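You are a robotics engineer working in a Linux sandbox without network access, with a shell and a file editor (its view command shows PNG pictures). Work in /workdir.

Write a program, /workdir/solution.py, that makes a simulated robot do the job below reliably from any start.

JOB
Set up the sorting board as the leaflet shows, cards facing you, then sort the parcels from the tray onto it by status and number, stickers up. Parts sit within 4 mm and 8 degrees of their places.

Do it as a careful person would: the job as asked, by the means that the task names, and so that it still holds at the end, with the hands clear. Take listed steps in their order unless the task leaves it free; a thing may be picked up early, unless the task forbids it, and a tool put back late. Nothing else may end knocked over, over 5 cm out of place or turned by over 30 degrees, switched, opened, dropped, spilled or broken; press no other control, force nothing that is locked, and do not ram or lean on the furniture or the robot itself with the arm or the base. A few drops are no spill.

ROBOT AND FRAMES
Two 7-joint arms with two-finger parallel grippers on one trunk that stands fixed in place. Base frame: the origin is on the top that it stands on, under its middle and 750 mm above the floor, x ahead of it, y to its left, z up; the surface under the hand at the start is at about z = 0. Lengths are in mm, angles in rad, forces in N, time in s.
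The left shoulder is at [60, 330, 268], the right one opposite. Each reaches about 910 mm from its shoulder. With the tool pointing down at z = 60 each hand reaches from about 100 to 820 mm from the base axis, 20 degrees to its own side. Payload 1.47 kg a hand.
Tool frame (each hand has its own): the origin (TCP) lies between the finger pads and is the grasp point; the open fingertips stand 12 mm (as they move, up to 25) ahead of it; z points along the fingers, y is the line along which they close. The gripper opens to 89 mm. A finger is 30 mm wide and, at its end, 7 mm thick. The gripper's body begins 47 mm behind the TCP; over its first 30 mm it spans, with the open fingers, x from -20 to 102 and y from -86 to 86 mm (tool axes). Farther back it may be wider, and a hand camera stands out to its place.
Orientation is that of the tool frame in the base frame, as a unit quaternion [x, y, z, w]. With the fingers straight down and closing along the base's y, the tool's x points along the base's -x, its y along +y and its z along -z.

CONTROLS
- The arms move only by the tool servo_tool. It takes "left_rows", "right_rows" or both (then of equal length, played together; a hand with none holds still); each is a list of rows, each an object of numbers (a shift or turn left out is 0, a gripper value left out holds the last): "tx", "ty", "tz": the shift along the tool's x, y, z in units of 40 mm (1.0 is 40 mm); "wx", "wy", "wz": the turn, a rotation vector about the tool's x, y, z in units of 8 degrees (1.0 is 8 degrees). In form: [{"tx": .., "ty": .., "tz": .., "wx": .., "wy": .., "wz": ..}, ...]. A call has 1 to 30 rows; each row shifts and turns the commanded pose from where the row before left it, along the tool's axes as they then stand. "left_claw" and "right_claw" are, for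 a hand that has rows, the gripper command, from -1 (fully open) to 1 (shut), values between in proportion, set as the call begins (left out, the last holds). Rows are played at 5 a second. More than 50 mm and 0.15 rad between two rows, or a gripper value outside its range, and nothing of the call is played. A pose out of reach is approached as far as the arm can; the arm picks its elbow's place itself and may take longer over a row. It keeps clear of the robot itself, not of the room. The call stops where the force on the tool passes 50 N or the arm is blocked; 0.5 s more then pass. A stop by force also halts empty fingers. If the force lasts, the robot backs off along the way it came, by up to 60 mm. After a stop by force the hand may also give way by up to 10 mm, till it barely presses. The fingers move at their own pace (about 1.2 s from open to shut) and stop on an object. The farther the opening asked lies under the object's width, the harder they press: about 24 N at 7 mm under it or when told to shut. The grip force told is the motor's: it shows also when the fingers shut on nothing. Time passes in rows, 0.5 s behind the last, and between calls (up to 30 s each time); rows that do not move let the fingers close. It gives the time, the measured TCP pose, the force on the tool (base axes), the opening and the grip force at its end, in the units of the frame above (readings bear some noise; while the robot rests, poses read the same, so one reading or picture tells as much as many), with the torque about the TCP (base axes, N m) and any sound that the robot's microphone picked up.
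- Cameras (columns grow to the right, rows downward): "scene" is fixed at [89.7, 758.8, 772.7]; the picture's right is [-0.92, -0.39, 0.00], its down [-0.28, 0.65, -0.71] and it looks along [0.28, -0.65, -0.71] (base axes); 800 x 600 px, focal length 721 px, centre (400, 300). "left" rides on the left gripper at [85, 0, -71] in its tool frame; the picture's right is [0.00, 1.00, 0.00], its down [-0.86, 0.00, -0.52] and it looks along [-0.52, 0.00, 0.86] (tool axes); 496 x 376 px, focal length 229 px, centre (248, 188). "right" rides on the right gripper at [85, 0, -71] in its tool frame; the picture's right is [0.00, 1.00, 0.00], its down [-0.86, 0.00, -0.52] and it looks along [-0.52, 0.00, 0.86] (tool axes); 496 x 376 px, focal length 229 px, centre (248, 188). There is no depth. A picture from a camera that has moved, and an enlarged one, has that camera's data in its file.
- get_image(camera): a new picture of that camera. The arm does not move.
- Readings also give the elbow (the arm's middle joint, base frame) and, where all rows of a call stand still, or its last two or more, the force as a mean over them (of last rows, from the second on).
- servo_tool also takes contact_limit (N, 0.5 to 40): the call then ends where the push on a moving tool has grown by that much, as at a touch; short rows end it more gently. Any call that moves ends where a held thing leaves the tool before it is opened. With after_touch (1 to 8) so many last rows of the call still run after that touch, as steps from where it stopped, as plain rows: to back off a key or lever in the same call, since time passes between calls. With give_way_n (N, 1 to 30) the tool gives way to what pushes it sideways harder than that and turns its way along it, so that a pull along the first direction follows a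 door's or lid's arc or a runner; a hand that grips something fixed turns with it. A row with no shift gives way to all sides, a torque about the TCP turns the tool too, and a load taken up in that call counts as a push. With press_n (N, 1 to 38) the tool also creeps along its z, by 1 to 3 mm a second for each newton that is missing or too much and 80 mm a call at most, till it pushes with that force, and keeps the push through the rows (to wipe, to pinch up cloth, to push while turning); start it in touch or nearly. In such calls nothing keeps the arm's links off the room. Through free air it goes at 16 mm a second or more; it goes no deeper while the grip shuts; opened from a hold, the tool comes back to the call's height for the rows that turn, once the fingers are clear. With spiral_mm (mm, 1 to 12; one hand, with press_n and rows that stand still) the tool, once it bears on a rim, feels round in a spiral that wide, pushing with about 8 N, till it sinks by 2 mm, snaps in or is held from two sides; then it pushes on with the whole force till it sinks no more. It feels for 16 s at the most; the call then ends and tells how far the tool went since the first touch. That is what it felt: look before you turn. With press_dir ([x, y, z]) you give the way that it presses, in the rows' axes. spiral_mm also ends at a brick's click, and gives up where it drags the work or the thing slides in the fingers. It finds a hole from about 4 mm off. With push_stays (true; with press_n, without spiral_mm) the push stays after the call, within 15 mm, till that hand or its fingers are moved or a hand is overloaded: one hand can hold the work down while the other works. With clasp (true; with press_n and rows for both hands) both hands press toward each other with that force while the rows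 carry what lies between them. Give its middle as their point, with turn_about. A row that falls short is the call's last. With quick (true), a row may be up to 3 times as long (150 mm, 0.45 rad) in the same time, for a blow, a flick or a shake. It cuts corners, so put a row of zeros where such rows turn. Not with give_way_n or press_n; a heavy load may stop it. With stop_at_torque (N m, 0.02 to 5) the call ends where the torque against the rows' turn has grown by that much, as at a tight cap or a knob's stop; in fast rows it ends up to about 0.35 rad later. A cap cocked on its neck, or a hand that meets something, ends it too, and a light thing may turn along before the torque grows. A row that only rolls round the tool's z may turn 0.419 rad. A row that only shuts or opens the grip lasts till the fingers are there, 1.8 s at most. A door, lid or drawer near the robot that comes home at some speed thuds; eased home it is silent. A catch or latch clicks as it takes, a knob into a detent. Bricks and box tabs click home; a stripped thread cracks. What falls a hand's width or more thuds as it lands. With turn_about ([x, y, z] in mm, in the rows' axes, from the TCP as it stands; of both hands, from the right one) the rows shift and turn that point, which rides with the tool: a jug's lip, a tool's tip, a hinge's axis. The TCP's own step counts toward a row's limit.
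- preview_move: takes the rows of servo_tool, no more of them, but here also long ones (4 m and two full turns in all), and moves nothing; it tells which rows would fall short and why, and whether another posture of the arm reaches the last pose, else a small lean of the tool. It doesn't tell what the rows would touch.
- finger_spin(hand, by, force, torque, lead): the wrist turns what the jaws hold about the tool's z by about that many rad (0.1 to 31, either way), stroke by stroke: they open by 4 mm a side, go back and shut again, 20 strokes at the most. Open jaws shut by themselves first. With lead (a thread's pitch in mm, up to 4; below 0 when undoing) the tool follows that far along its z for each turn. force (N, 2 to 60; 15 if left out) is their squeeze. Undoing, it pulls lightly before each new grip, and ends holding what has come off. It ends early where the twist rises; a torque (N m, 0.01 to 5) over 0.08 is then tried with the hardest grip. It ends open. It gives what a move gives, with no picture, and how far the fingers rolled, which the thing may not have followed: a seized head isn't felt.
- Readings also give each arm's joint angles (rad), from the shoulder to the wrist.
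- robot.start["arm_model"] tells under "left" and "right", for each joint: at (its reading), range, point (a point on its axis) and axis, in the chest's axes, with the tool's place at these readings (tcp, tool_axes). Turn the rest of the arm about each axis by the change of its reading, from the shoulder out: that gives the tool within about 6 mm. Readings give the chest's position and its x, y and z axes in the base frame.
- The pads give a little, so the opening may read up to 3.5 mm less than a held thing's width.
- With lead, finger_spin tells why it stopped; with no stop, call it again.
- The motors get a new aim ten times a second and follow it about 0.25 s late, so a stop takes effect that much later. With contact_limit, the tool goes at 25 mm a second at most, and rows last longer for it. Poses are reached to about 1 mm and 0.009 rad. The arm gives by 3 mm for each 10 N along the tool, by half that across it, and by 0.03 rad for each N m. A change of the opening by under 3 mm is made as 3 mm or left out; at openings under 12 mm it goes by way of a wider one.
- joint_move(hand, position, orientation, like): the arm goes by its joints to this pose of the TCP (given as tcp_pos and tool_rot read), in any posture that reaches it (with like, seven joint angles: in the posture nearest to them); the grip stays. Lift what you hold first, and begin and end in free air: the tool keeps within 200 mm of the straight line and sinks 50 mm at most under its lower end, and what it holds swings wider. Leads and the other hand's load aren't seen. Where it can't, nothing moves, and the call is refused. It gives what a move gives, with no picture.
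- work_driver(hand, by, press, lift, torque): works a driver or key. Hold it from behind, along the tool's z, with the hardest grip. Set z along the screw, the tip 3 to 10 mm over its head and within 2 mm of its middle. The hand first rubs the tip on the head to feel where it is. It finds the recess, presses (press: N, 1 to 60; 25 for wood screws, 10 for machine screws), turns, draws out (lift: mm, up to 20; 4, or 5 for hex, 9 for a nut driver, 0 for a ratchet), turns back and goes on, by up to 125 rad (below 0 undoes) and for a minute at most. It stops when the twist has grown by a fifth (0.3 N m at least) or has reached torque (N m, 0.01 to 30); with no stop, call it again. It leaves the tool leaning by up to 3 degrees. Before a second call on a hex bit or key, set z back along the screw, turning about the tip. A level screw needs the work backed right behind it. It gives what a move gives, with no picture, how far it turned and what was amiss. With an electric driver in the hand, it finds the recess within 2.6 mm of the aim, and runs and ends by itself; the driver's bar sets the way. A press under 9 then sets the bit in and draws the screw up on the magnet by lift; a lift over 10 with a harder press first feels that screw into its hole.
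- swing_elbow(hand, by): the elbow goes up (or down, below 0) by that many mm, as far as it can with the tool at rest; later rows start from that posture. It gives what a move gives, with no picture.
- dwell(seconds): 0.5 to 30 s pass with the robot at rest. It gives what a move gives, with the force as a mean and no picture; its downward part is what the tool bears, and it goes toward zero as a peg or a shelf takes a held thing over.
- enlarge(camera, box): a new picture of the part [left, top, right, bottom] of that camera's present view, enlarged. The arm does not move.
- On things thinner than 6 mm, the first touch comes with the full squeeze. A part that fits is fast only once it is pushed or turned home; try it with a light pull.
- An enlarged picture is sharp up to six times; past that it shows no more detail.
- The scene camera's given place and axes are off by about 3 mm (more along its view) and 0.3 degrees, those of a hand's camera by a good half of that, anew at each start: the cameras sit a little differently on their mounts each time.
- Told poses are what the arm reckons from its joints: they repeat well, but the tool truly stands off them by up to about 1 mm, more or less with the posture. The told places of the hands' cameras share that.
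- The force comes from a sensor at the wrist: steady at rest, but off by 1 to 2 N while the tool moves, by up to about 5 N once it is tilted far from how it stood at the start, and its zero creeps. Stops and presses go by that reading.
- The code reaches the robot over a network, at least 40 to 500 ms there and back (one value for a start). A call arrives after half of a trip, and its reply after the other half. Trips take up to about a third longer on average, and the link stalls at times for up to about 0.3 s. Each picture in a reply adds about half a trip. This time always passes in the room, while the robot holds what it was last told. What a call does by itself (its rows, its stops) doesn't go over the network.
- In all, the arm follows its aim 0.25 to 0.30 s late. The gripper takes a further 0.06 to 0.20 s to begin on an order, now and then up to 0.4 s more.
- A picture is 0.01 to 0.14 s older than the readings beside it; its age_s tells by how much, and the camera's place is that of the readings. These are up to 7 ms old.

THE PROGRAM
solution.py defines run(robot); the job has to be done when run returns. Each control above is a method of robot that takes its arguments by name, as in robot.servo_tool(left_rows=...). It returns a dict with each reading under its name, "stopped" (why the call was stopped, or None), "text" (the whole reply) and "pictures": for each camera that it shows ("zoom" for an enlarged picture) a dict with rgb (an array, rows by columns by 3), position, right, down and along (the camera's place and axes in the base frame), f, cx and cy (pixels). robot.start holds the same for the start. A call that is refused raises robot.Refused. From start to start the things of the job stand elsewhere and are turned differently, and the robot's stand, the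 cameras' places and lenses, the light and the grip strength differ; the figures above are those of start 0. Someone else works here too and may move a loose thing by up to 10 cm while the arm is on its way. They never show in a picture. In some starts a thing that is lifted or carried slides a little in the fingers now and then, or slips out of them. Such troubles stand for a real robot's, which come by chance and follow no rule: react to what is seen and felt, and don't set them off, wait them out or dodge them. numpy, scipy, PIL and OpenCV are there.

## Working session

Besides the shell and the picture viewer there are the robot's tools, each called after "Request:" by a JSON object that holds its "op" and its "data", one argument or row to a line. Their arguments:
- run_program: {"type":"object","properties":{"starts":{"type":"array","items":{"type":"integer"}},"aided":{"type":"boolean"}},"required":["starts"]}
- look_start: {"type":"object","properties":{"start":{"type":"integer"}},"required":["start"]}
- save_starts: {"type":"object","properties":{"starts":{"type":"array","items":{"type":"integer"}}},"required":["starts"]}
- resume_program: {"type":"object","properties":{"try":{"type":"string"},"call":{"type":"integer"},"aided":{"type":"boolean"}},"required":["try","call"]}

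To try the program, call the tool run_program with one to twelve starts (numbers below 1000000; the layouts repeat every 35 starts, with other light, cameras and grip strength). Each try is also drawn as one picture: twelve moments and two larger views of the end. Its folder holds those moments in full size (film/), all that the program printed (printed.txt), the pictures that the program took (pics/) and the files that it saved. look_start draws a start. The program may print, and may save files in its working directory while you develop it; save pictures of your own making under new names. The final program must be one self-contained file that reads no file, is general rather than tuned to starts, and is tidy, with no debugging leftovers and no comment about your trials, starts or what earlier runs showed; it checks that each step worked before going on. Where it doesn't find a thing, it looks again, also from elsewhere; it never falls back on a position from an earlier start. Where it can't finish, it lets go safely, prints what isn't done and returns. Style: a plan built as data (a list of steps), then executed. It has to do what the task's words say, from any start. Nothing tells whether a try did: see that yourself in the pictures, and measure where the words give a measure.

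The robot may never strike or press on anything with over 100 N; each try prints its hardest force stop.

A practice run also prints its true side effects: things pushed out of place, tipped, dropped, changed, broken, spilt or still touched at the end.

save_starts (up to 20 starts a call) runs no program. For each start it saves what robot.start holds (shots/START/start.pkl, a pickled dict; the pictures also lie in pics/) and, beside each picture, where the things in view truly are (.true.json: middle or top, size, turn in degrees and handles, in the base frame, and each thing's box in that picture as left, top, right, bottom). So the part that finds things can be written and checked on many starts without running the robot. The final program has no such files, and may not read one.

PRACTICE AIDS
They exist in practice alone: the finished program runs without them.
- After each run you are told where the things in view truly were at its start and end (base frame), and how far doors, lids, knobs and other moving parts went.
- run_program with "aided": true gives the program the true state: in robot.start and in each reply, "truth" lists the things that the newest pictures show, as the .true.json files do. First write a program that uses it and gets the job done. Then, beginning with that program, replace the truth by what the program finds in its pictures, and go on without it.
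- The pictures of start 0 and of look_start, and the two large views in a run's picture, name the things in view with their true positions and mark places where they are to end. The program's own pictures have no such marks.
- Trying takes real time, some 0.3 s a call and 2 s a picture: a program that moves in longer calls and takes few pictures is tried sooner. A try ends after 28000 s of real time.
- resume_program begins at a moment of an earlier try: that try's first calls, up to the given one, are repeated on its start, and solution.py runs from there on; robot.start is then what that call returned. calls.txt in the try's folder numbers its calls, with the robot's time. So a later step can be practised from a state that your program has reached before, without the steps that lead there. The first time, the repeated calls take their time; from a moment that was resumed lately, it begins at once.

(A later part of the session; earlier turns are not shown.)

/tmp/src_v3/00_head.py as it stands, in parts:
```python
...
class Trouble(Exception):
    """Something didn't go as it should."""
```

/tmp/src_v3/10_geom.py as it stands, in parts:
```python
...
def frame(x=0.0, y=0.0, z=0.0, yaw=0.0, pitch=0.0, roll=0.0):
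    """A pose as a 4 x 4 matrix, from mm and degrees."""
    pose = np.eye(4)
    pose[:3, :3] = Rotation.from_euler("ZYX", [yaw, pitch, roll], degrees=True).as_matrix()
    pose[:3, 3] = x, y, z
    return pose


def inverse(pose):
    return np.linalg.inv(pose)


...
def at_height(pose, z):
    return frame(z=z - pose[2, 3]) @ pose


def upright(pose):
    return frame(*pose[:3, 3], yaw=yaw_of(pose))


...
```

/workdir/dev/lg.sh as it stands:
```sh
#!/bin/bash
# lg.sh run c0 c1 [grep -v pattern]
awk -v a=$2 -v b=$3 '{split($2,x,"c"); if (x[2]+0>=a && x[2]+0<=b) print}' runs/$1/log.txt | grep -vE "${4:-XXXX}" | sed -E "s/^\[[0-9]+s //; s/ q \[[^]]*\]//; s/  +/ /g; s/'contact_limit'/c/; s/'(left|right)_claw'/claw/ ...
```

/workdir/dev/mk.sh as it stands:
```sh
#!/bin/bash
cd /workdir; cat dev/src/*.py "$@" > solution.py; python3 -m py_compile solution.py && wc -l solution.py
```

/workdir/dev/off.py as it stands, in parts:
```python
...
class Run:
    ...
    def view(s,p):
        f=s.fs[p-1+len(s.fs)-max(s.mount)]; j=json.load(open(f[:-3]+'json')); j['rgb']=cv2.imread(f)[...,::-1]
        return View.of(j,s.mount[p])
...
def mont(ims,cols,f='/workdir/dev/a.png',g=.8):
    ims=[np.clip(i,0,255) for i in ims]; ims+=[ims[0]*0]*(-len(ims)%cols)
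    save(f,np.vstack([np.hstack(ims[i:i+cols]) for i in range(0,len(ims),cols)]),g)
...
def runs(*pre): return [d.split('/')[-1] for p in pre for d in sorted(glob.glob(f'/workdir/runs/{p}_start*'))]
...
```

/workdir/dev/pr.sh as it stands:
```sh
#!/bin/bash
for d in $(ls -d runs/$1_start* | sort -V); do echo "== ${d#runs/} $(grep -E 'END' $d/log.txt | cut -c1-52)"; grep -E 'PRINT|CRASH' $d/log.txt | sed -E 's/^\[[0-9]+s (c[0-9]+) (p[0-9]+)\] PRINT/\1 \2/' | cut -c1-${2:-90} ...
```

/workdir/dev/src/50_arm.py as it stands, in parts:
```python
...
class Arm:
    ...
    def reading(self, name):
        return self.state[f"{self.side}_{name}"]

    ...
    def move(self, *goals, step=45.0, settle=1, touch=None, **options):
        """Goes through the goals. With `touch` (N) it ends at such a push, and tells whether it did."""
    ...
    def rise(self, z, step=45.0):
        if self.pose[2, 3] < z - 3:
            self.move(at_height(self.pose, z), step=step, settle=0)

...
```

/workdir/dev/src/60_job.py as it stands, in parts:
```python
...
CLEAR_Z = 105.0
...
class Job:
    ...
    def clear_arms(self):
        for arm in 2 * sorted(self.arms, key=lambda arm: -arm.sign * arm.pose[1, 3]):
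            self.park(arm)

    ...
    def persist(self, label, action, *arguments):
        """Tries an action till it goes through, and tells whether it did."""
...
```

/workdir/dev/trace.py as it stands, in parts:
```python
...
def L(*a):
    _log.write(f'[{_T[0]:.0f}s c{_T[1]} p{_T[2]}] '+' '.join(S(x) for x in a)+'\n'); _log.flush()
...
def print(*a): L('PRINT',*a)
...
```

Request:
{"op": "resume_program", "data": {
  "try": "013_start7",
  "call": 66,
  "aided": true
}}

```text
start 7: the program ran to its end; ended at 287 s after 106 calls; force stops 0; side effects: none; picture: runs/026_start7/film.png
truly, at the start (base frame, mm): sorting board middle [336.0, -187.0, 16.0], turned -90.0 degrees; short divider middle [264.0, -475.0, 31.0], turned -87.0 degrees; short divider middle [266.0, -509.0, 31.0], turned -87.0 degrees; short divider middle [268.0, -543.0, 31.0], turned -87.0 degrees; short divider middle [270.0, -577.0, 31.0], turned -87.0 degrees; short divider middle [272.0, -611.0, 31.0], turned -87.0 degrees; lane card middle [476.0, -574.0, 43.0], turned -87.0 degrees; lane card middle [432.0, -489.0, 43.0], turned -87.0 degrees; lane card middle [470.0, -486.0, 43.0], turned -87.0 degrees; lane card middle [438.0, -577.0, 43.0], turned -87.0 degrees; small parcel middle [461.0, 93.0, 25.0], turned -91.0 degrees; small parcel middle [249.0, 93.0, 28.0], turned -91.0 degrees; small parcel middle [461.0, 171.0, 25.0], turned -94.0 degrees; small parcel middle [461.0, 327.0, 21.0], turned -93.0 degrees; small parcel middle [355.0, 249.0, 27.0], turned -88.0 degrees; small parcel middle [355.0, 171.0, 24.0], turned -91.0 degrees
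truly, at the end (base frame, mm): sorting board middle [336.0, -187.0, 16.0], turned -90.0 degrees; short divider middle [325.0, 12.0, 37.0], turned 90.0 degrees; short divider middle [266.0, -508.0, 31.0], turned -86.0 degrees; short divider middle [268.0, -542.0, 31.0], turned -86.0 degrees; short divider middle [270.0, -576.0, 31.0], turned -86.0 degrees; short divider middle [272.0, -610.0, 31.0], turned -86.0 degrees; lane card middle [476.0, -573.0, 43.0], turned -86.0 degrees; lane card middle [432.0, -488.0, 43.0], turned -86.0 degrees; lane card middle [470.0, -485.0, 43.0], turned -86.0 degrees; lane card middle [438.0, -575.0, 43.0], turned -86.0 degrees; small parcel middle [461.0, 93.0, 25.0], turned -91.0 degrees; small parcel middle [249.0, 249.0, 22.0], turned -86.0 degrees; small parcel middle [249.0, 93.0, 28.0], turned -91.0 degrees; small parcel middle [461.0, 171.0, 25.0], turned -94.0 degrees; small parcel middle [461.0, 327.0, 21.0], turned -93.0 degrees; small parcel middle [355.0, 249.0, 27.0], turned -88.0 degrees
```

```bash
cd /workdir && dev/pr.sh 026 150; W=150 dev/lg.sh 026_start7 16 39 'TRUTH (small|lane|sorting)|TRUTH short divider 2[67]' | head -60
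```

```text
== 026_start7 [286s c106 p32] END real 215.33 cpu 6.20 06:54:12 {'
c38 p12 divider 1: it had fallen over
c16 p9] . s r 2 <362 -105.7 91.2 1.1 3.4 0.7> F [ 0.1 -0.2 -0.3] w 53.70 0
c17 p9] . s r 23 {c: 6} <359.4 -105 37.1 1 2.9 0.3> F [-0.7 -0.4 2.5] w 53.90 0
c18 p9] . s r 1 {claw: 0.06} <360.1 -105.6 38.4 0.9 2.7 0.1> F [-0.2 -2.4 5.4] w 44.40 6
c18 p9] TRUTH short divider 305 -106 24 -4 90 5 278 45
c18 p9] pick fallen divider <305.3 -106.5 23.3 1.1 3.3 3.2> <53 0 15.1 0 0 0> -> <305.4 -105.6 24.3 1.1 3.1 0.5>
c18 p9] >> hand_over fallen divider
c19 p9] . s r 10 <358.8 -106.6 217.8 1 2.6 0.5> F [ 0.1 -0.2 -0.4] w 44.40 6
c19 p9] TRUTH short divider 304 -107 204 -11 89 5 278 45
c20 p9] . s r 7 <404.3 -14.2 232.7 -0.6 -0.1 44.6> F [ 0.3 -0.1 -0.3] w 44.40 6
c20 p9] TRUTH short divider 350 -2 221 -90 45 5 278 45
c21 p10] in_hand fallen divider <-53.9 0.9 -16.7 0.2 0.4 0.3> -> <-53.9 0 -16.7 0 0 0>
c22 p10] . s l 29 <297.2 52.7 272.3 -179.9 0.1 45> F [-0.5 -0.4 0.2] w 88.90 0
c23 p11] fit <350 15.9 235.9 180 0 45> -> (<349.7 14.6 237.2 -179.8 -0.2 45>, ([ 3 0 15 15]))
c24 p11] . s l 1 {claw: 0.46} <297.3 52.8 272.4 -179.9 0.1 45> F [-0.4 -0.5 0.1] w 23.50 0
c25 p11] . s l 2 <296.9 35.3 259.2 -179.8 -0.3 44.9> F [-0.3 -0.5 -0.1] w 23.50 0
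c26 p11] . s l 9 {c: 6} <296.7 8.4 231.2 -179.8 -0.3 44.9> F [-0.3 -0.7 -0.3] w 23.50 0
c27 p11] . s l 1 {claw: 1} <296.8 8.6 231.2 -179.9 -0.1 45> F [-0.3 -2.3 0.1] w 4.80 26
c27 p11] pick divider <350 15.9 235.9 180 0 45> <53 0 -8 0 0 0> -> <349.7 14.6 237.2 -179.8 -0.2 45>
c28 p11] . s r 1 {claw: -0.22} <404.3 -13.9 232.7 -0.7 -0.1 44.7> F [ 0.3 -0.3 -0.4] w 54.30 0
c29 p11] . s r 7 <402.7 -98.8 318.4 -0.7 -0.1 44.7> F [ 0.3 -0.1 -0.5] w 54.30 0
c30 p11] . s r 1 {claw: -1} <402.7 -98.6 318.4 -0.7 -0.1 44.7> F [ 0.3 -0.1 -0.4] w 88.90 0
c31 p11] . j r 0 <349.9 -450.6 359.9 0 0 -0.1> F [ 0.1 -0.2 -0.3] w 88.90 0
c31 p11] >> put_back divider <323.9 -37.1 77 -0.2 0 0>
c32 p11] . s l 29 <376.5 -37.3 140.9 -0.3 -0.2 0.1> F [-0.2 0.1 -0.2] w 4.80 26
c32 p11] TRUTH short divider 323 -37 120 90 4 5 278 45
c33 p12] fit <323.5 -37 149.2 -0.3 -0.2 0.1> -> (<323.4 -37 149.2 -0.3 -0.2 0.1>, ([2 0 0 0]))
c33 p12] in_hand divider <-52.9 0.2 8.6 0.2 0.1 0> -> <-53 0 8.6 0 0 0>
c34 p12] . s l 11 {c: 6} <376.7 -36.9 92 -0.3 0.1 -0.2> F [0. 0.1 0.2] w 4.80 27
c34 p12] TRUTH short divider 324 -37 72 90 4 5 278 45
c35 p12] . s l 22 {c: 4} <376.6 -37.4 70.2 -0.3 0.7 0> F [ 0.4 -0.4 0.6] w 4.80 26 stopped in row 18 TOUCH
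c35 p12] TRUTH short divider 324 -37 53 90 1 5 278 45
c35 p12] lower <376.9 -37.3 68.4 -0.2 0 0> 23 -> 1.76
c36 p12] . s l 1 {claw: 0.49} <376.5 -37.5 70.2 0.1 0 0.2> F [-0.2 -0.4 0. ] w 22.90 0
c37 p12] . s l 4 <376.3 -36.6 134.1 0.1 0.1 0.2> F [ 0.6 0. -0.2] w 22.90 0
c38 p12] . s l 1 {claw: -1} <376.4 -36.7 134.5 0.1 0.1 0.2> F [ 0.6 -0.2 -0.3] w 88.90 0
c38 p12] PRINT divider 1: it had fallen over
c38 p12] >> put divider 1
c39 p12] . s l 2 <375.8 -36.3 220 0.1 0 0.1> F [ 0.2 -0.3 0. ] w 88.90 0
```

```bash
cd /workdir && cat > dev/drop.py <<'E'

# ======== drop harness
_sd=Job.set_down; _dropped=set(); _rng=[None]; _kind=[None]
def _set_down(self,step,turn):
    part,arm=step.part,self.arm
    if step in _dropped or not isinstance(part,_kind[0]): return _sd(self,step,turn)
    _dropped.add(step)
    goal=at_height(upright(self.board@step.place@frame(*part.lookout,part.height,turn)),CLEAR_Z+part.height)@inverse(self.held)
    arm.rise(goal[2,3],step=20)
    path=arm.path([goal],20); k=int(_rng[0].integers(1,len(path)))
    arm.move(path[k-1],step=20,settle=0)
    arm.move(path[min(k+2,len(path)-1)],step=20,**{arm.side+'_claw':max(-1,1-2*(arm.reading('gripper_width')+10)/89)})
    L('DROP',step)
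    raise Trouble('dropped on purpose')
Job.set_down=_set_down
def _exec(self):
    _rng[0]=np.random.default_rng(int(self.left.camera.rgb.sum())+SEED); _kind[0]=KINDS[_rng[0].integers(len(KINDS))]
    print('MODE',_kind[0].__name__)
    self.clear_arms()
    for arm in self.arms: self.persist('cal',self.calibrate,arm)
    for step in self.plan[:{Divider:5,Card:9,Parcel:20}[_kind[0]]]:
        if not self.persist(step.label,self.put,step): print('FAILED',step.label); return
    print('Done')
Job.execute=_exec
E
echo 'SEED=0; KINDS=(Divider,Divider,Card,Card,Card,Parcel)' > dev/k.py
dev/mk.sh dev/trace.py dev/drop.py dev/k.py
```

```text
1365 solution.py
```

Request:
{"op": "run_program", "data": {
  "starts": [115,117,118,120,121,122,123,124],
  "aided": true
}}

```text
start 115: the program ran to its end; ended at 884 s after 520 calls; force stops 0; side effects: none; picture: runs/027_start115/film.png
truly, at the start (base frame, mm): sorting board middle [349.0, 52.0, 16.0], turned -90.0 degrees; short divider middle [337.0, -218.0, 31.0], turned -92.0 degrees; short divider middle [336.0, -252.0, 31.0], turned -92.0 degrees; short divider middle [334.0, -286.0, 31.0], turned -92.0 degrees; short divider middle [333.0, -320.0, 31.0], turned -92.0 degrees; short divider middle [332.0, -354.0, 31.0], turned -92.0 degrees; lane card middle [537.0, -338.0, 43.0], turned -92.0 degrees; lane card middle [503.0, -249.0, 43.0], turned -92.0 degrees; lane card middle [541.0, -250.0, 43.0], turned -92.0 degrees; lane card middle [499.0, -337.0, 43.0], turned -92.0 degrees; small parcel middle [461.0, 343.0, 25.0], turned -91.0 degrees; small parcel middle [249.0, 499.0, 22.0], turned -86.0 degrees; small parcel middle [249.0, 343.0, 28.0], turned -91.0 degrees; small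 parcel middle [461.0, 421.0, 25.0], turned -94.0 degrees; small parcel middle [461.0, 577.0, 21.0], turned -93.0 degrees; small parcel middle [355.0, 499.0, 27.0], turned -88.0 degrees
truly, at the end (base frame, mm): sorting board middle [349.0, 52.0, 16.0], turned -90.0 degrees; short divider middle [334.0, 253.0, 37.0], turned 90.0 degrees; short divider middle [336.0, 153.0, 37.0], turned -90.0 degrees; short divider middle [335.0, 53.0, 37.0], turned -90.0 degrees; short divider middle [337.0, -49.0, 37.0], turned -90.0 degrees; short divider middle [338.0, -149.0, 37.0], turned 90.0 degrees; lane card middle [536.0, -310.0, 43.0], turned -92.0 degrees; lane card middle [502.0, -222.0, 43.0], turned -92.0 degrees; lane card middle [540.0, -223.0, 43.0], turned -92.0 degrees; lane card middle [498.0, -309.0, 43.0], turned -92.0 degrees; small parcel middle [461.0, 343.0, 25.0], turned -91.0 degrees; small parcel middle [249.0, 499.0, 22.0], turned -86.0 degrees; small parcel middle [249.0, 343.0, 28.0], turned -91.0 degrees; small parcel middle [461.0, 421.0, 25.0], turned -94.0 degrees; small parcel middle [461.0, 577.0, 21.0], turned -93.0 degrees; small parcel middle [355.0, 499.0, 27.0], turned -88.0 degrees

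start 117: the program ran to its end; ended at 361 s after 266 calls; force stops 0; side effects: none; picture: runs/027_start117/film.png
truly, at the start (base frame, mm): sorting board middle [371.0, 2.0, 16.0], turned -91.0 degrees; short divider middle [315.0, -279.0, 31.0], turned -89.0 degrees; short divider middle [316.0, -313.0, 31.0], turned -89.0 degrees; short divider middle [316.0, -347.0, 31.0], turned -89.0 degrees; short divider middle [317.0, -381.0, 31.0], turned -89.0 degrees; short divider middle [317.0, -415.0, 31.0], turned -89.0 degrees; lane card middle [522.0, -388.0, 43.0], turned -89.0 degrees; lane card middle [482.0, -300.0, 43.0], turned -89.0 degrees; lane card middle [520.0, -300.0, 43.0], turned -89.0 degrees; lane card middle [484.0, -388.0, 43.0], turned -89.0 degrees; small parcel middle [461.0, 293.0, 25.0], turned -91.0 degrees; small parcel middle [249.0, 449.0, 22.0], turned -86.0 degrees; small parcel middle [249.0, 293.0, 28.0], turned -91.0 degrees; small parcel middle [476.0, 374.0, 25.0], turned -80.0 degrees; small parcel middle [461.0, 527.0, 21.0], turned -93.0 degrees; small parcel middle [355.0, 449.0, 27.0], turned -88.0 degrees
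truly, at the end (base frame, mm): sorting board middle [371.0, 2.0, 16.0], turned -91.0 degrees; short divider middle [361.0, 202.0, 37.0], turned -91.0 degrees; short divider middle [361.0, 102.0, 37.0], turned -91.0 degrees; short divider middle [327.0, -231.0, 11.0], turned 89.0 degrees; short divider middle [317.0, -381.0, 31.0], turned -89.0 degrees; short divider middle [317.0, -415.0, 31.0], turned -89.0 degrees; lane card middle [522.0, -388.0, 43.0], turned -89.0 degrees; lane card middle [482.0, -300.0, 43.0], turned -89.0 degrees; lane card middle [520.0, -300.0, 43.0], turned -89.0 degrees; lane card middle [484.0, -388.0, 43.0], turned -89.0 degrees; small parcel middle [461.0, 293.0, 25.0], turned -91.0 degrees; small parcel middle [249.0, 449.0, 22.0], turned -86.0 degrees; small parcel middle [249.0, 293.0, 28.0], turned -91.0 degrees; small parcel middle [476.0, 374.0, 25.0], turned -80.0 degrees; small parcel middle [461.0, 527.0, 21.0], turned -93.0 degrees; small parcel middle [355.0, 449.0, 27.0], turned -88.0 degrees

start 118: the program ran to its end; ended at 938 s after 692 calls; force stops 0; side effects: none; picture: runs/027_start118/film.png
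truly, at the start (base frame, mm): sorting board middle [321.0, 57.0, 16.0], turned -90.0 degrees; short divider middle [308.0, -207.0, 31.0], turned -87.0 degrees; short divider middle [310.0, -241.0, 31.0], turned -87.0 degrees; short divider middle [311.0, -275.0, 31.0], turned -87.0 degrees; short divider middle [313.0, -309.0, 31.0], turned -87.0 degrees; short divider middle [315.0, -343.0, 31.0], turned -87.0 degrees; lane card middle [518.0, -309.0, 43.0], turned -87.0 degrees; lane card middle [476.0, -223.0, 43.0], turned -87.0 degrees; lane card middle [514.0, -222.0, 43.0], turned -87.0 degrees; lane card middle [480.0, -311.0, 43.0], turned -87.0 degrees; small parcel middle [461.0, 343.0, 25.0], turned -91.0 degrees; small parcel middle [249.0, 499.0, 22.0], turned -86.0 degrees; small parcel middle [249.0, 343.0, 28.0], turned -91.0 degrees; small parcel middle [461.0, 421.0, 25.0], turned -94.0 degrees; small parcel middle [461.0, 577.0, 21.0], turned -93.0 degrees; small parcel middle [355.0, 499.0, 27.0], turned -88.0 degrees
truly, at the end (base frame, mm): sorting board middle [321.0, 57.0, 16.0], turned -90.0 degrees; short divider middle [310.0, 256.0, 37.0], turned -90.0 degrees; short divider middle [310.0, 157.0, 37.0], turned -90.0 degrees; short divider middle [308.0, 57.0, 37.0], turned -90.0 degrees; short divider middle [307.0, -42.0, 37.0], turned -90.0 degrees; short divider middle [308.0, -143.0, 37.0], turned -90.0 degrees; lane card middle [468.0, 205.0, 49.0], turned -90.0 degrees; lane card middle [467.0, 106.0, 49.0], turned -90.0 degrees; lane card middle [466.0, 6.0, 49.0], turned -90.0 degrees; lane card middle [466.0, -94.0, 49.0], turned -91.0 degrees; small parcel middle [383.0, 212.0, 39.0], turned -172.0 degrees; small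 parcel middle [249.0, 499.0, 22.0], turned -86.0 degrees; small parcel middle [249.0, 343.0, 28.0], turned -91.0 degrees; small parcel middle [461.0, 421.0, 25.0], turned -94.0 degrees; small parcel middle [461.0, 577.0, 21.0], turned -93.0 degrees; small parcel middle [355.0, 499.0, 27.0], turned -88.0 degrees

start 120: the program ran to its end; ended at 552 s after 361 calls; force stops 0; side effects: none; picture: runs/027_start120/film.png
truly, at the start (base frame, mm): sorting board middle [369.0, -94.0, 16.0], turned -90.0 degrees; short divider middle [299.0, -364.0, 31.0], turned -89.0 degrees; short divider middle [299.0, -398.0, 31.0], turned -89.0 degrees; short divider middle [300.0, -432.0, 31.0], turned -89.0 degrees; short divider middle [301.0, -466.0, 31.0], turned -89.0 degrees; short divider middle [302.0, -500.0, 31.0], turned -89.0 degrees; lane card middle [506.0, -472.0, 43.0], turned -89.0 degrees; lane card middle [466.0, -385.0, 43.0], turned -89.0 degrees; lane card middle [504.0, -384.0, 43.0], turned -89.0 degrees; lane card middle [468.0, -472.0, 43.0], turned -89.0 degrees; small parcel middle [461.0, 193.0, 25.0], turned -91.0 degrees; small parcel middle [249.0, 349.0, 22.0], turned -86.0 degrees; small parcel middle [249.0, 193.0, 28.0], turned -91.0 degrees; small parcel middle [461.0, 271.0, 25.0], turned -94.0 degrees; small parcel middle [461.0, 427.0, 21.0], turned -93.0 degrees; small parcel middle [355.0, 349.0, 27.0], turned -88.0 degrees
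truly, at the end (base frame, mm): sorting board middle [369.0, -94.0, 16.0], turned -90.0 degrees; short divider middle [357.0, -93.0, 37.0], turned 90.0 degrees; short divider middle [355.0, 107.0, 37.0], turned -90.0 degrees; short divider middle [356.0, 7.0, 37.0], turned -90.0 degrees; short divider middle [354.0, -193.0, 37.0], turned -90.0 degrees; short divider middle [356.0, -294.0, 37.0], turned -90.0 degrees; lane card middle [506.0, -471.0, 43.0], turned -89.0 degrees; lane card middle [466.0, -384.0, 43.0], turned -89.0 degrees; lane card middle [504.0, -383.0, 43.0], turned -89.0 degrees; lane card middle [468.0, -472.0, 43.0], turned -89.0 degrees; small parcel middle [461.0, 193.0, 25.0], turned -91.0 degrees; small parcel middle [249.0, 349.0, 22.0], turned -86.0 degrees; small parcel middle [249.0, 193.0, 28.0], turned -91.0 degrees; small parcel middle [461.0, 271.0, 25.0], turned -94.0 degrees; small parcel middle [461.0, 427.0, 21.0], turned -93.0 degrees; small parcel middle [355.0, 349.0, 27.0], turned -88.0 degrees

start 121: the program ran to its end; ended at 879 s after 701 calls; force stops 0; side effects: none; picture: runs/027_start121/film.png
truly, at the start (base frame, mm): sorting board middle [350.0, 5.0, 16.0], turned -90.0 degrees; short divider middle [338.0, -260.0, 31.0], turned -88.0 degrees; short divider middle [339.0, -294.0, 31.0], turned -88.0 degrees; short divider middle [340.0, -328.0, 31.0], turned -88.0 degrees; short divider middle [341.0, -362.0, 31.0], turned -88.0 degrees; short divider middle [342.0, -396.0, 31.0], turned -88.0 degrees; lane card middle [546.0, -366.0, 43.0], turned -88.0 degrees; lane card middle [506.0, -279.0, 43.0], turned -88.0 degrees; lane card middle [544.0, -278.0, 43.0], turned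 -88.0 degrees; lane card middle [508.0, -367.0, 43.0], turned -88.0 degrees; small parcel middle [461.0, 293.0, 25.0], turned -91.0 degrees; small parcel middle [249.0, 449.0, 22.0], turned -86.0 degrees; small parcel middle [249.0, 293.0, 28.0], turned -91.0 degrees; small parcel middle [461.0, 371.0, 25.0], turned -94.0 degrees; small parcel middle [461.0, 527.0, 21.0], turned -93.0 degrees; small parcel middle [355.0, 449.0, 27.0], turned -88.0 degrees
truly, at the end (base frame, mm): sorting board middle [350.0, 5.0, 16.0], turned -90.0 degrees; short divider middle [338.0, 205.0, 37.0], turned -90.0 degrees; short divider middle [338.0, 105.0, 37.0], turned -90.0 degrees; short divider middle [337.0, 5.0, 37.0], turned -90.0 degrees; short divider middle [337.0, -96.0, 37.0], turned -90.0 degrees; short divider middle [338.0, -194.0, 37.0], turned -90.0 degrees; lane card middle [519.0, -161.0, 40.0], turned 2.0 degrees; lane card middle [506.0, -280.0, 43.0], turned -88.0 degrees; lane card middle [544.0, -279.0, 43.0], turned -88.0 degrees; lane card middle [508.0, -368.0, 43.0], turned -88.0 degrees; small parcel middle [461.0, 293.0, 25.0], turned -91.0 degrees; small parcel middle [249.0, 449.0, 22.0], turned -86.0 degrees; small parcel middle [249.0, 293.0, 28.0], turned -91.0 degrees; small parcel middle [461.0, 371.0, 25.0], turned -94.0 degrees; small parcel middle [461.0, 527.0, 21.0], turned -93.0 degrees; small parcel middle [355.0, 449.0, 27.0], turned -88.0 degrees

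start 122: the program ran to its end; ended at 895 s after 765 calls; force stops 0; side effects: none; picture: runs/027_start122/film.png
truly, at the start (base frame, mm): sorting board middle [358.0, 59.0, 16.0], turned -92.0 degrees; short divider middle [326.0, -214.0, 31.0], turned -93.0 degrees; short divider middle [325.0, -248.0, 31.0], turned -93.0 degrees; short divider middle [323.0, -282.0, 31.0], turned -93.0 degrees; short divider middle [321.0, -316.0, 31.0], turned -93.0 degrees; short divider middle [319.0, -350.0, 31.0], turned -93.0 degrees; lane card middle [525.0, -337.0, 43.0], turned -93.0 degrees; lane card middle [492.0, -247.0, 43.0], turned -93.0 degrees; lane card middle [530.0, -249.0, 43.0], turned -93.0 degrees; lane card middle [487.0, -335.0, 43.0], turned -93.0 degrees; small parcel middle [461.0, 343.0, 25.0], turned -91.0 degrees; small parcel middle [249.0, 499.0, 22.0], turned -86.0 degrees; small parcel middle [249.0, 343.0, 28.0], turned -91.0 degrees; small parcel middle [461.0, 421.0, 25.0], turned -94.0 degrees; small parcel middle [461.0, 577.0, 21.0], turned -93.0 degrees; small parcel middle [355.0, 499.0, 27.0], turned -88.0 degrees
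truly, at the end (base frame, mm): sorting board middle [358.0, 59.0, 16.0], turned -92.0 degrees; short divider middle [352.0, 260.0, 37.0], turned 88.0 degrees; short divider middle [349.0, 160.0, 37.0], turned -92.0 degrees; short divider middle [344.0, 59.0, 37.0], turned -92.0 degrees; short divider middle [341.0, -40.0, 37.0], turned -92.0 degrees; short divider middle [337.0, -140.0, 37.0], turned -92.0 degrees; lane card middle [341.0, 9.0, 49.0], turned -92.0 degrees; lane card middle [492.0, -246.0, 43.0], turned -93.0 degrees; lane card middle [530.0, -248.0, 43.0], turned -93.0 degrees; lane card middle [487.0, -333.0, 43.0], turned -93.0 degrees; small parcel middle [461.0, 343.0, 25.0], turned -91.0 degrees; small parcel middle [249.0, 499.0, 22.0], turned -86.0 degrees; small parcel middle [249.0, 343.0, 28.0], turned -91.0 degrees; small parcel middle [461.0, 421.0, 25.0], turned -94.0 degrees; small parcel middle [461.0, 577.0, 21.0], turned -93.0 degrees; small parcel middle [355.0, 499.0, 27.0], turned -88.0 degrees

start 123: the program ran to its end; ended at 1090 s after 901 calls; force stops 0; side effects: none; picture: runs/027_start123/film.png
truly, at the start (base frame, mm): sorting board middle [374.0, -98.0, 16.0], turned -92.0 degrees; short divider middle [287.0, -373.0, 31.0], turned -88.0 degrees; short divider middle [288.0, -407.0, 31.0], turned -88.0 degrees; short divider middle [289.0, -441.0, 31.0], turned -88.0 degrees; short divider middle [290.0, -475.0, 31.0], turned -88.0 degrees; short divider middle [291.0, -509.0, 31.0], turned -88.0 degrees; lane card middle [495.0, -479.0, 43.0], turned -88.0 degrees; lane card middle [455.0, -392.0, 43.0], turned -88.0 degrees; lane card middle [493.0, -391.0, 43.0], turned -88.0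 degrees; lane card middle [457.0, -480.0, 43.0], turned -88.0 degrees; small parcel middle [461.0, 193.0, 25.0], turned -91.0 degrees; small parcel middle [249.0, 349.0, 22.0], turned -86.0 degrees; small parcel middle [249.0, 193.0, 28.0], turned -91.0 degrees; small parcel middle [461.0, 271.0, 25.0], turned -94.0 degrees; small parcel middle [461.0, 427.0, 21.0], turned -93.0 degrees; small parcel middle [355.0, 349.0, 27.0], turned -88.0 degrees
truly, at the end (base frame, mm): sorting board middle [374.0, -98.0, 16.0], turned -92.0 degrees; short divider middle [370.0, 101.0, 37.0], turned -92.0 degrees; short divider middle [364.0, 2.0, 37.0], turned -92.0 degrees; short divider middle [360.0, -98.0, 37.0], turned -92.0 degrees; short divider middle [358.0, -198.0, 37.0], turned -92.0 degrees; short divider middle [354.0, -299.0, 37.0], turned -92.0 degrees; lane card middle [491.0, -262.0, 80.0], turned -91.0 degrees; lane card middle [455.0, -394.0, 43.0], turned -88.0 degrees; lane card middle [493.0, -393.0, 43.0], turned -88.0 degrees; lane card middle [457.0, -481.0, 43.0], turned -88.0 degrees; small parcel middle [461.0, 193.0, 25.0], turned -91.0 degrees; small parcel middle [249.0, 349.0, 22.0], turned -86.0 degrees; small parcel middle [249.0, 193.0, 28.0], turned -91.0 degrees; small parcel middle [461.0, 271.0, 25.0], turned -94.0 degrees; small parcel middle [461.0, 427.0, 21.0], turned -93.0 degrees; small parcel middle [355.0, 349.0, 27.0], turned -88.0 degrees

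start 124: the program ran to its end; ended at 966 s after 717 calls; force stops 0; side effects: none; picture: runs/027_start124/film.png
truly, at the start (base frame, mm): sorting board middle [319.0, -91.0, 16.0], turned -93.0 degrees; short divider middle [278.0, -376.0, 31.0], turned -87.0 degrees; short divider middle [280.0, -409.0, 31.0], turned -87.0 degrees; short divider middle [281.0, -443.0, 31.0], turned -87.0 degrees; short divider middle [283.0, -477.0, 31.0], turned -87.0 degrees; short divider middle [284.0, -511.0, 31.0], turned -87.0 degrees; lane card middle [488.0, -478.0, 43.0], turned -87.0 degrees; lane card middle [446.0, -392.0, 43.0], turned -87.0 degrees; lane card middle [484.0, -390.0, 43.0], turned -87.0 degrees; lane card middle [450.0, -480.0, 43.0], turned -87.0 degrees; small parcel middle [461.0, 193.0, 25.0], turned -91.0 degrees; small parcel middle [249.0, 349.0, 22.0], turned -86.0 degrees; small parcel middle [249.0, 193.0, 28.0], turned -91.0 degrees; small parcel middle [461.0, 271.0, 25.0], turned -94.0 degrees; small parcel middle [461.0, 427.0, 21.0], turned -93.0 degrees; small parcel middle [355.0, 349.0, 27.0], turned -88.0 degrees
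truly, at the end (base frame, mm): sorting board middle [319.0, -91.0, 16.0], turned -93.0 degrees; short divider middle [319.0, 111.0, 37.0], turned -93.0 degrees; short divider middle [312.0, 9.0, 37.0], turned -93.0 degrees; short divider middle [306.0, -91.0, 37.0], turned -93.0 degrees; short divider middle [301.0, -191.0, 37.0], turned -93.0 degrees; short divider middle [295.0, -291.0, 37.0], turned -93.0 degrees; lane card middle [473.0, 51.0, 49.0], turned -93.0 degrees; lane card middle [466.0, -50.0, 49.0], turned -93.0 degrees; lane card middle [461.0, -149.0, 49.0], turned -93.0 degrees; lane card middle [456.0, -250.0, 49.0], turned -93.0 degrees; small parcel middle [378.0, 77.0, 39.0], turned -174.0 degrees; small parcel middle [249.0, 349.0, 22.0], turned -86.0 degrees; small parcel middle [249.0, 193.0, 28.0], turned -91.0 degrees; small parcel middle [461.0, 271.0, 25.0], turned -94.0 degrees; small parcel middle [461.0, 427.0, 21.0], turned -93.0 degrees; small parcel middle [355.0, 349.0, 27.0], turned -88.0 degrees
```

```bash
cd /workdir; dev/pr.sh 027 90
```

```text
== 027_start115 [882s c520 p156] END real 1255.56 cpu 55.50 06:59:08
c0 p0 MODE Divider
c64 p20 divider 1: stopped in row 5 (right hand): the held thing left the tool; the comman
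c90 p29 divider 1: the fingers met something
c159 p49 divider 2: dropped on purpose
c206 p65 divider 3: dropped on purpose
c275 p85 divider 4: dropped on purpose
c377 p111 divider 5: dropped on purpose
c413 p121 divider 5: it had fallen over
c441 p134 divider 5: stopped in row 4 (left hand): the held thing left the tool; the comma
c520 p156 Done
== 027_start117 [361s c266 p89] END real 468.74 cpu 42.55 06:59:33 {
c0 p0 MODE Card
c118 p38 divider 3: stopped in row 7 (right hand): the held thing left the tool; the comma
c138 p45 divider 3: the fingers missed the fallen divider
c166 p54 divider 3: the fingers met something
c186 p61 divider 3: the fingers missed the fallen divider
c206 p68 divider 3: the fingers missed the fallen divider
c226 p75 divider 3: the fingers missed the fallen divider
c246 p82 divider 3: the fingers missed the fallen divider
c266 p89 divider 3: the fingers missed the fallen divider
c266 p89 FAILED divider 3
== 027_start118 [938s c692 p340] END real 1366.76 cpu 112.89 06:59:0
c0 p0 MODE Parcel
c335 p109 yellow parcel 1: dropped on purpose
c386 p142 yellow parcel 1: no yellow parcel 1 is to be seen
c437 p175 yellow parcel 1: no yellow parcel 1 is to be seen
c488 p208 yellow parcel 1: no yellow parcel 1 is to be seen
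c539 p241 yellow parcel 1: no yellow parcel 1 is to be seen
c590 p274 yellow parcel 1: no yellow parcel 1 is to be seen
c641 p307 yellow parcel 1: no yellow parcel 1 is to be seen
c692 p340 yellow parcel 1: no yellow parcel 1 is to be seen
c692 p340 FAILED yellow parcel 1
== 027_start120 [551s c361 p118] END real 773.82 cpu 42.18 06:59:09 
c0 p0 MODE Divider
c64 p20 divider 1: dropped on purpose
c113 p38 divider 2: dropped on purpose
c173 p58 divider 3: dropped on purpose
c209 p68 divider 3: it had fallen over
c260 p86 divider 4: dropped on purpose
c329 p106 divider 5: dropped on purpose
c361 p118 Done
== 027_start121 [879s c701 p440] END real 1300.20 cpu 193.65 06:59:3
c0 p0 MODE Card
c201 p66 yellow card: dropped on purpose
c276 p123 yellow card: no yellow card is to be seen
c346 p175 yellow card: no yellow card is to be seen
c413 p224 yellow card: no yellow card is to be seen
c485 p278 yellow card: no yellow card is to be seen
c558 p333 yellow card: no yellow card is to be seen
c627 p384 yellow card: no yellow card is to be seen
c701 p440 yellow card: no yellow card is to be seen
c701 p440 FAILED yellow card
== 027_start122 [895s c765 p416] END real 1413.36 cpu 165.19 06:59:3
c0 p0 MODE Card
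c267 p78 yellow card: dropped on purpose
c312 p90 yellow card: it had fallen over
c387 p144 yellow card: no yellow card is to be seen
c461 p196 yellow card: no yellow card is to be seen
c535 p250 yellow card: no yellow card is to be seen
c607 p302 yellow card: no yellow card is to be seen
c683 p356 yellow card: no yellow card is to be seen
c765 p416 yellow card: no yellow card is to be seen
c765 p416 FAILED yellow card
== 027_start123 [1090s c901 p540] END real 1640.30 cpu 194.40 06:59:
c0 p0 MODE Card
c223 p70 yellow card: dropped on purpose
c324 p137 yellow card: no yellow card is to be seen
c432 p215 yellow card: no yellow card is to be seen
c531 p282 yellow card: no yellow card is to be seen
c623 p346 yellow card: no yellow card is to be seen
c729 p418 yellow card: no yellow card is to be seen
c819 p482 yellow card: no yellow card is to be seen
c901 p540 yellow card: no yellow card is to be seen
c901 p540 FAILED yellow card
== 027_start124 [965s c717 p342] END real 1348.69 cpu 110.52 06:59:3
c0 p0 MODE Parcel
c332 p111 yellow parcel 1: dropped on purpose
c387 p144 yellow parcel 1: no yellow parcel 1 is to be seen
c442 p177 yellow parcel 1: no yellow parcel 1 is to be seen
c497 p210 yellow parcel 1: no yellow parcel 1 is to be seen
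c552 p243 yellow parcel 1: no yellow parcel 1 is to be seen
c607 p276 yellow parcel 1: no yellow parcel 1 is to be seen
c662 p309 yellow parcel 1: no yellow parcel 1 is to be seen
c717 p342 yellow parcel 1: no yellow parcel 1 is to be seen
c717 p342 FAILED yellow parcel 1
```

```bash
cd /workdir && cat > dev/mp.py <<'E'
import sys; from off import *
# usage: mp.py cols run:p run:p ...
ims=[]
for a in sys.argv[2:]:
    d,ps=a.split(':'); R=Run(d if '_' in d else runs(d)[0])
    for p in ps.split(','):
        im=cv2.resize(R.view(int(p)).rgb,(496,376)); cv2.putText(im,d.split('start')[-1]+':'+p,(4,18),0,.6,(255,255,0),2); ims.append(im)
mont(ims,int(sys.argv[1]))
E
cd dev; python3 mp.py 3 027_start117:44,45 027_start118:113 027_start124:115 027_start121:70 027_start123:74; cd ..; W=150 dev/lg.sh 027_start117 126 166 'TRUTH (small|lane|sorting)|\. j ' | head -50
```

```text
c127 p44] bfit <324.9 -230.4 25 1.5 0 0> -> <322.5 -231.2 10.7 1.5 -0.1 18.9> [ 4 4 28 29] [ 4 4 28 29]
c127 p44] find divider -> (fallen divider, <322.5 -231.2 10.7 1.5 -0.1 18.9>)
c127 p44] >> stand_up fallen divider <322.5 -231.2 10.7 1.5 -0.1 18.9>
c127 p44] choose_grip fallen divider <322.5 -231.2 10.7 1.5 -0.1 18.9> -> (0.80, right, <53 0 15.1 0 0 0>, 0)
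c128 p44] . s r 8 <374.9 -254.2 134.4 1.7 -0.2 18.8> F [0.1 0.5 0. ] w 88.80 0
c129 p44] . s r 3 <376.6 -253.9 82.1 1.7 -0.2 18.8> F [-0.1 0.4 0.3] w 88.80 0
c130 p45] bfit <322.5 -231.2 10.7 1.5 -0.1 18.9> -> <322.9 -231.1 12.2 1.6 -0.5 17.5> [ 4 4 23 28] [ 4 4 23 28]
c131 p45] . s r 1 {claw: -0.21} <376.4 -253.9 82 1.7 -0.2 18.8> F [-0.2 0.3 0.2] w 54.00 0
c132 p45] . s r 2 <375.7 -250.3 79.7 1.3 -0.6 17.8> F [0.1 0.4 0.1] w 54.00 0
c133 p45] . s r 24 {c: 6} <376.2 -237.3 38.5 1.4 -0.1 17.2> F [0.2 0.5 1.3] w 54.00 0 stopped in row 20 TOUCH
c133 p45] TRUTH short divider 317 -381 30 -89 0 5 278 45
c133 p45] TRUTH short divider 317 -415 30 -89 0 5 278 45
c134 p45] . s r 2 <376.2 -237.4 39.5 1.4 -0.2 17.4> F [0.1 0.4 0. ] w 54.00 0
c135 p45] . s r 1 {claw: 0.06} <376.2 -237.3 39.5 1.4 -0.2 17.4> F [0.1 0.3 0.1] w 42.00 0
c136 p45] . s r 1 {claw: -0.17} <376.2 -237.4 39.5 1.4 -0.2 17.4> F [0.1 0.3 0.1] w 52.00 0
c137 p45] . s r 5 <376.2 -238.8 135.6 1.3 -0.3 17.4> F [0.1 0.2 0.3] w 52.00 0
c138 p45] . s r 1 {claw: -1} <376.2 -238.8 135.4 1.4 -0.2 17.4> F [0.2 0.3 0.2] w 88.80 0
c138 p45] PRINT divider 3: the fingers missed the fallen divider
c138 p45] >> put divider 3
c139 p45] . s r 2 <375.7 -238.1 219.9 1.7 -0.3 17.5> F [ 0.2 0.6 -0.2] w 88.80 0
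c142 p47] bfit <371.1 1.7 0 -1.2 0 0> -> <371.1 1.6 -0.4 -1.1 0.1 0> [60 48 72 72] [61 50 84 84]
c143 p48] fit <358.3 1.8 59.3 -1.1 0 0> -> (<358.2 -2.9 61.9 -1.2 0 0>, ([0 0 2 1]))
c143 p48] inspect divider 3 False board <371.1 1.6 0 -1.1 0 0> sticker 
c147 p51] bfit <324.8 -230.8 25 1.5 0 0> -> <322.3 -230.9 11.8 1.5 -0.8 19.5> [ 4 4 28 28] [ 4 4 28 28]
c147 p51] find divider -> (fallen divider, <322.3 -230.9 11.8 1.5 -0.8 19.5>)
c147 p51] >> stand_up fallen divider <322.3 -230.9 11.8 1.5 -0.8 19.5>
c147 p51] choose_grip fallen divider <322.3 -230.9 11.8 1.5 -0.8 19.5> -> (0.80, right, <53 0 15.1 0 0 0>, 0)
c148 p51] . s r 8 <375.6 -254.2 134.8 1.7 -1 19.7> F [0.2 0.6 0.6] w 88.80 0
c149 p51] . s r 3 <374.2 -255.7 83 1.4 -0.5 19.2> F [0.2 0.5 0.4] w 88.80 0
c150 p52] bfit <322.3 -230.9 11.8 1.5 -0.8 19.5> -> <323 -230.9 12.4 1.6 -0.6 17.4> [ 4 4 23 28] [ 4 4 23 28]
c151 p52] . s r 1 {claw: -0.21} <375.3 -255.9 82.9 1.4 -0.6 19.2> F [0. 0.6 0.3] w 54.00 0
c152 p52] . s r 2 <375.2 -248.9 80.5 1.8 -0.6 17.6> F [0. 0.3 0.1] w 54.00 0
c153 p52] . s r 24 {c: 6} <375.5 -238.2 38.9 1.8 -0.6 17.6> F [0. 0.8 1.8] w 54.00 0 stopped in row 20 TOUCH
c153 p52] >> make_room fallen divider <323 -230.9 12.4 1.6 -0.6 17.4> <53 0 15.1 0 0 0>
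c154 p52] . s r 5 <375.2 -237.9 219.1 1.5 -0.6 17.4> F [0. 0.4 0.3] w 54.00 0
c158 p54] . s r 1 {claw: 0.51} <261 -230.7 388.3 0 -16 -0.1> F [0.1 0.4 0.3] w 22.00 0
c159 p54] . s r 8 <322.5 -231 135 1.8 0 0.1> F [ 0.1 -0.1 0.6] w 22.00 0
c160 p54] . s r 3 <323.2 -230.9 66.7 1.8 0 0.1> F [0.1 0. 0.6] w 22.00 0
c161 p54] . s r 6 {c: 6} <323.6 -230.4 43.8 1.8 0 0.1> F [0.2 0.2 0.8] w 22.00 0
c162 p54] . s r 11 {c: 4} <323.6 -230.4 43.6 1.8 -0.1 0.1> F [0.1 0.1 1.1] w 22.00 0 stopped in row 2 TOUCH
c162 p54] lower <323 -230.9 36.4 1.8 0 0> 8 -> 7.17
c163 p54] . s r 4 {'press_n': 6} <329.3 -231 43.4 1.9 -0.1 0.2> F [-1.9 -0.8 4.1] w 21.50 0
c163 p54] TRUTH short divider 327 -231 11 89 107 5 278 45
c164 p54] . s r 1 {claw: 0.29} <329.7 -230.8 43.9 1.8 -0.1 0.2> F [0.5 0.3 1.2] w 32.00 0
c164 p54] TRUTH short divider 327 -231 14 89 97 5 278 45
c165 p54] . s r 5 <329.1 -229.8 133.5 1.8 -0.1 -0.2> F [0.1 0.1 0. ] w 32.00 0
c166 p54] . s r 1 {claw: -1} <329.4 -230 133.6 1.8 -0.1 -0.2> F [0.1 0.2 0.4] w 88.50 0
c166 p54] PRINT divider 3: the fingers met something
c166 p54] >> put divider 3
```

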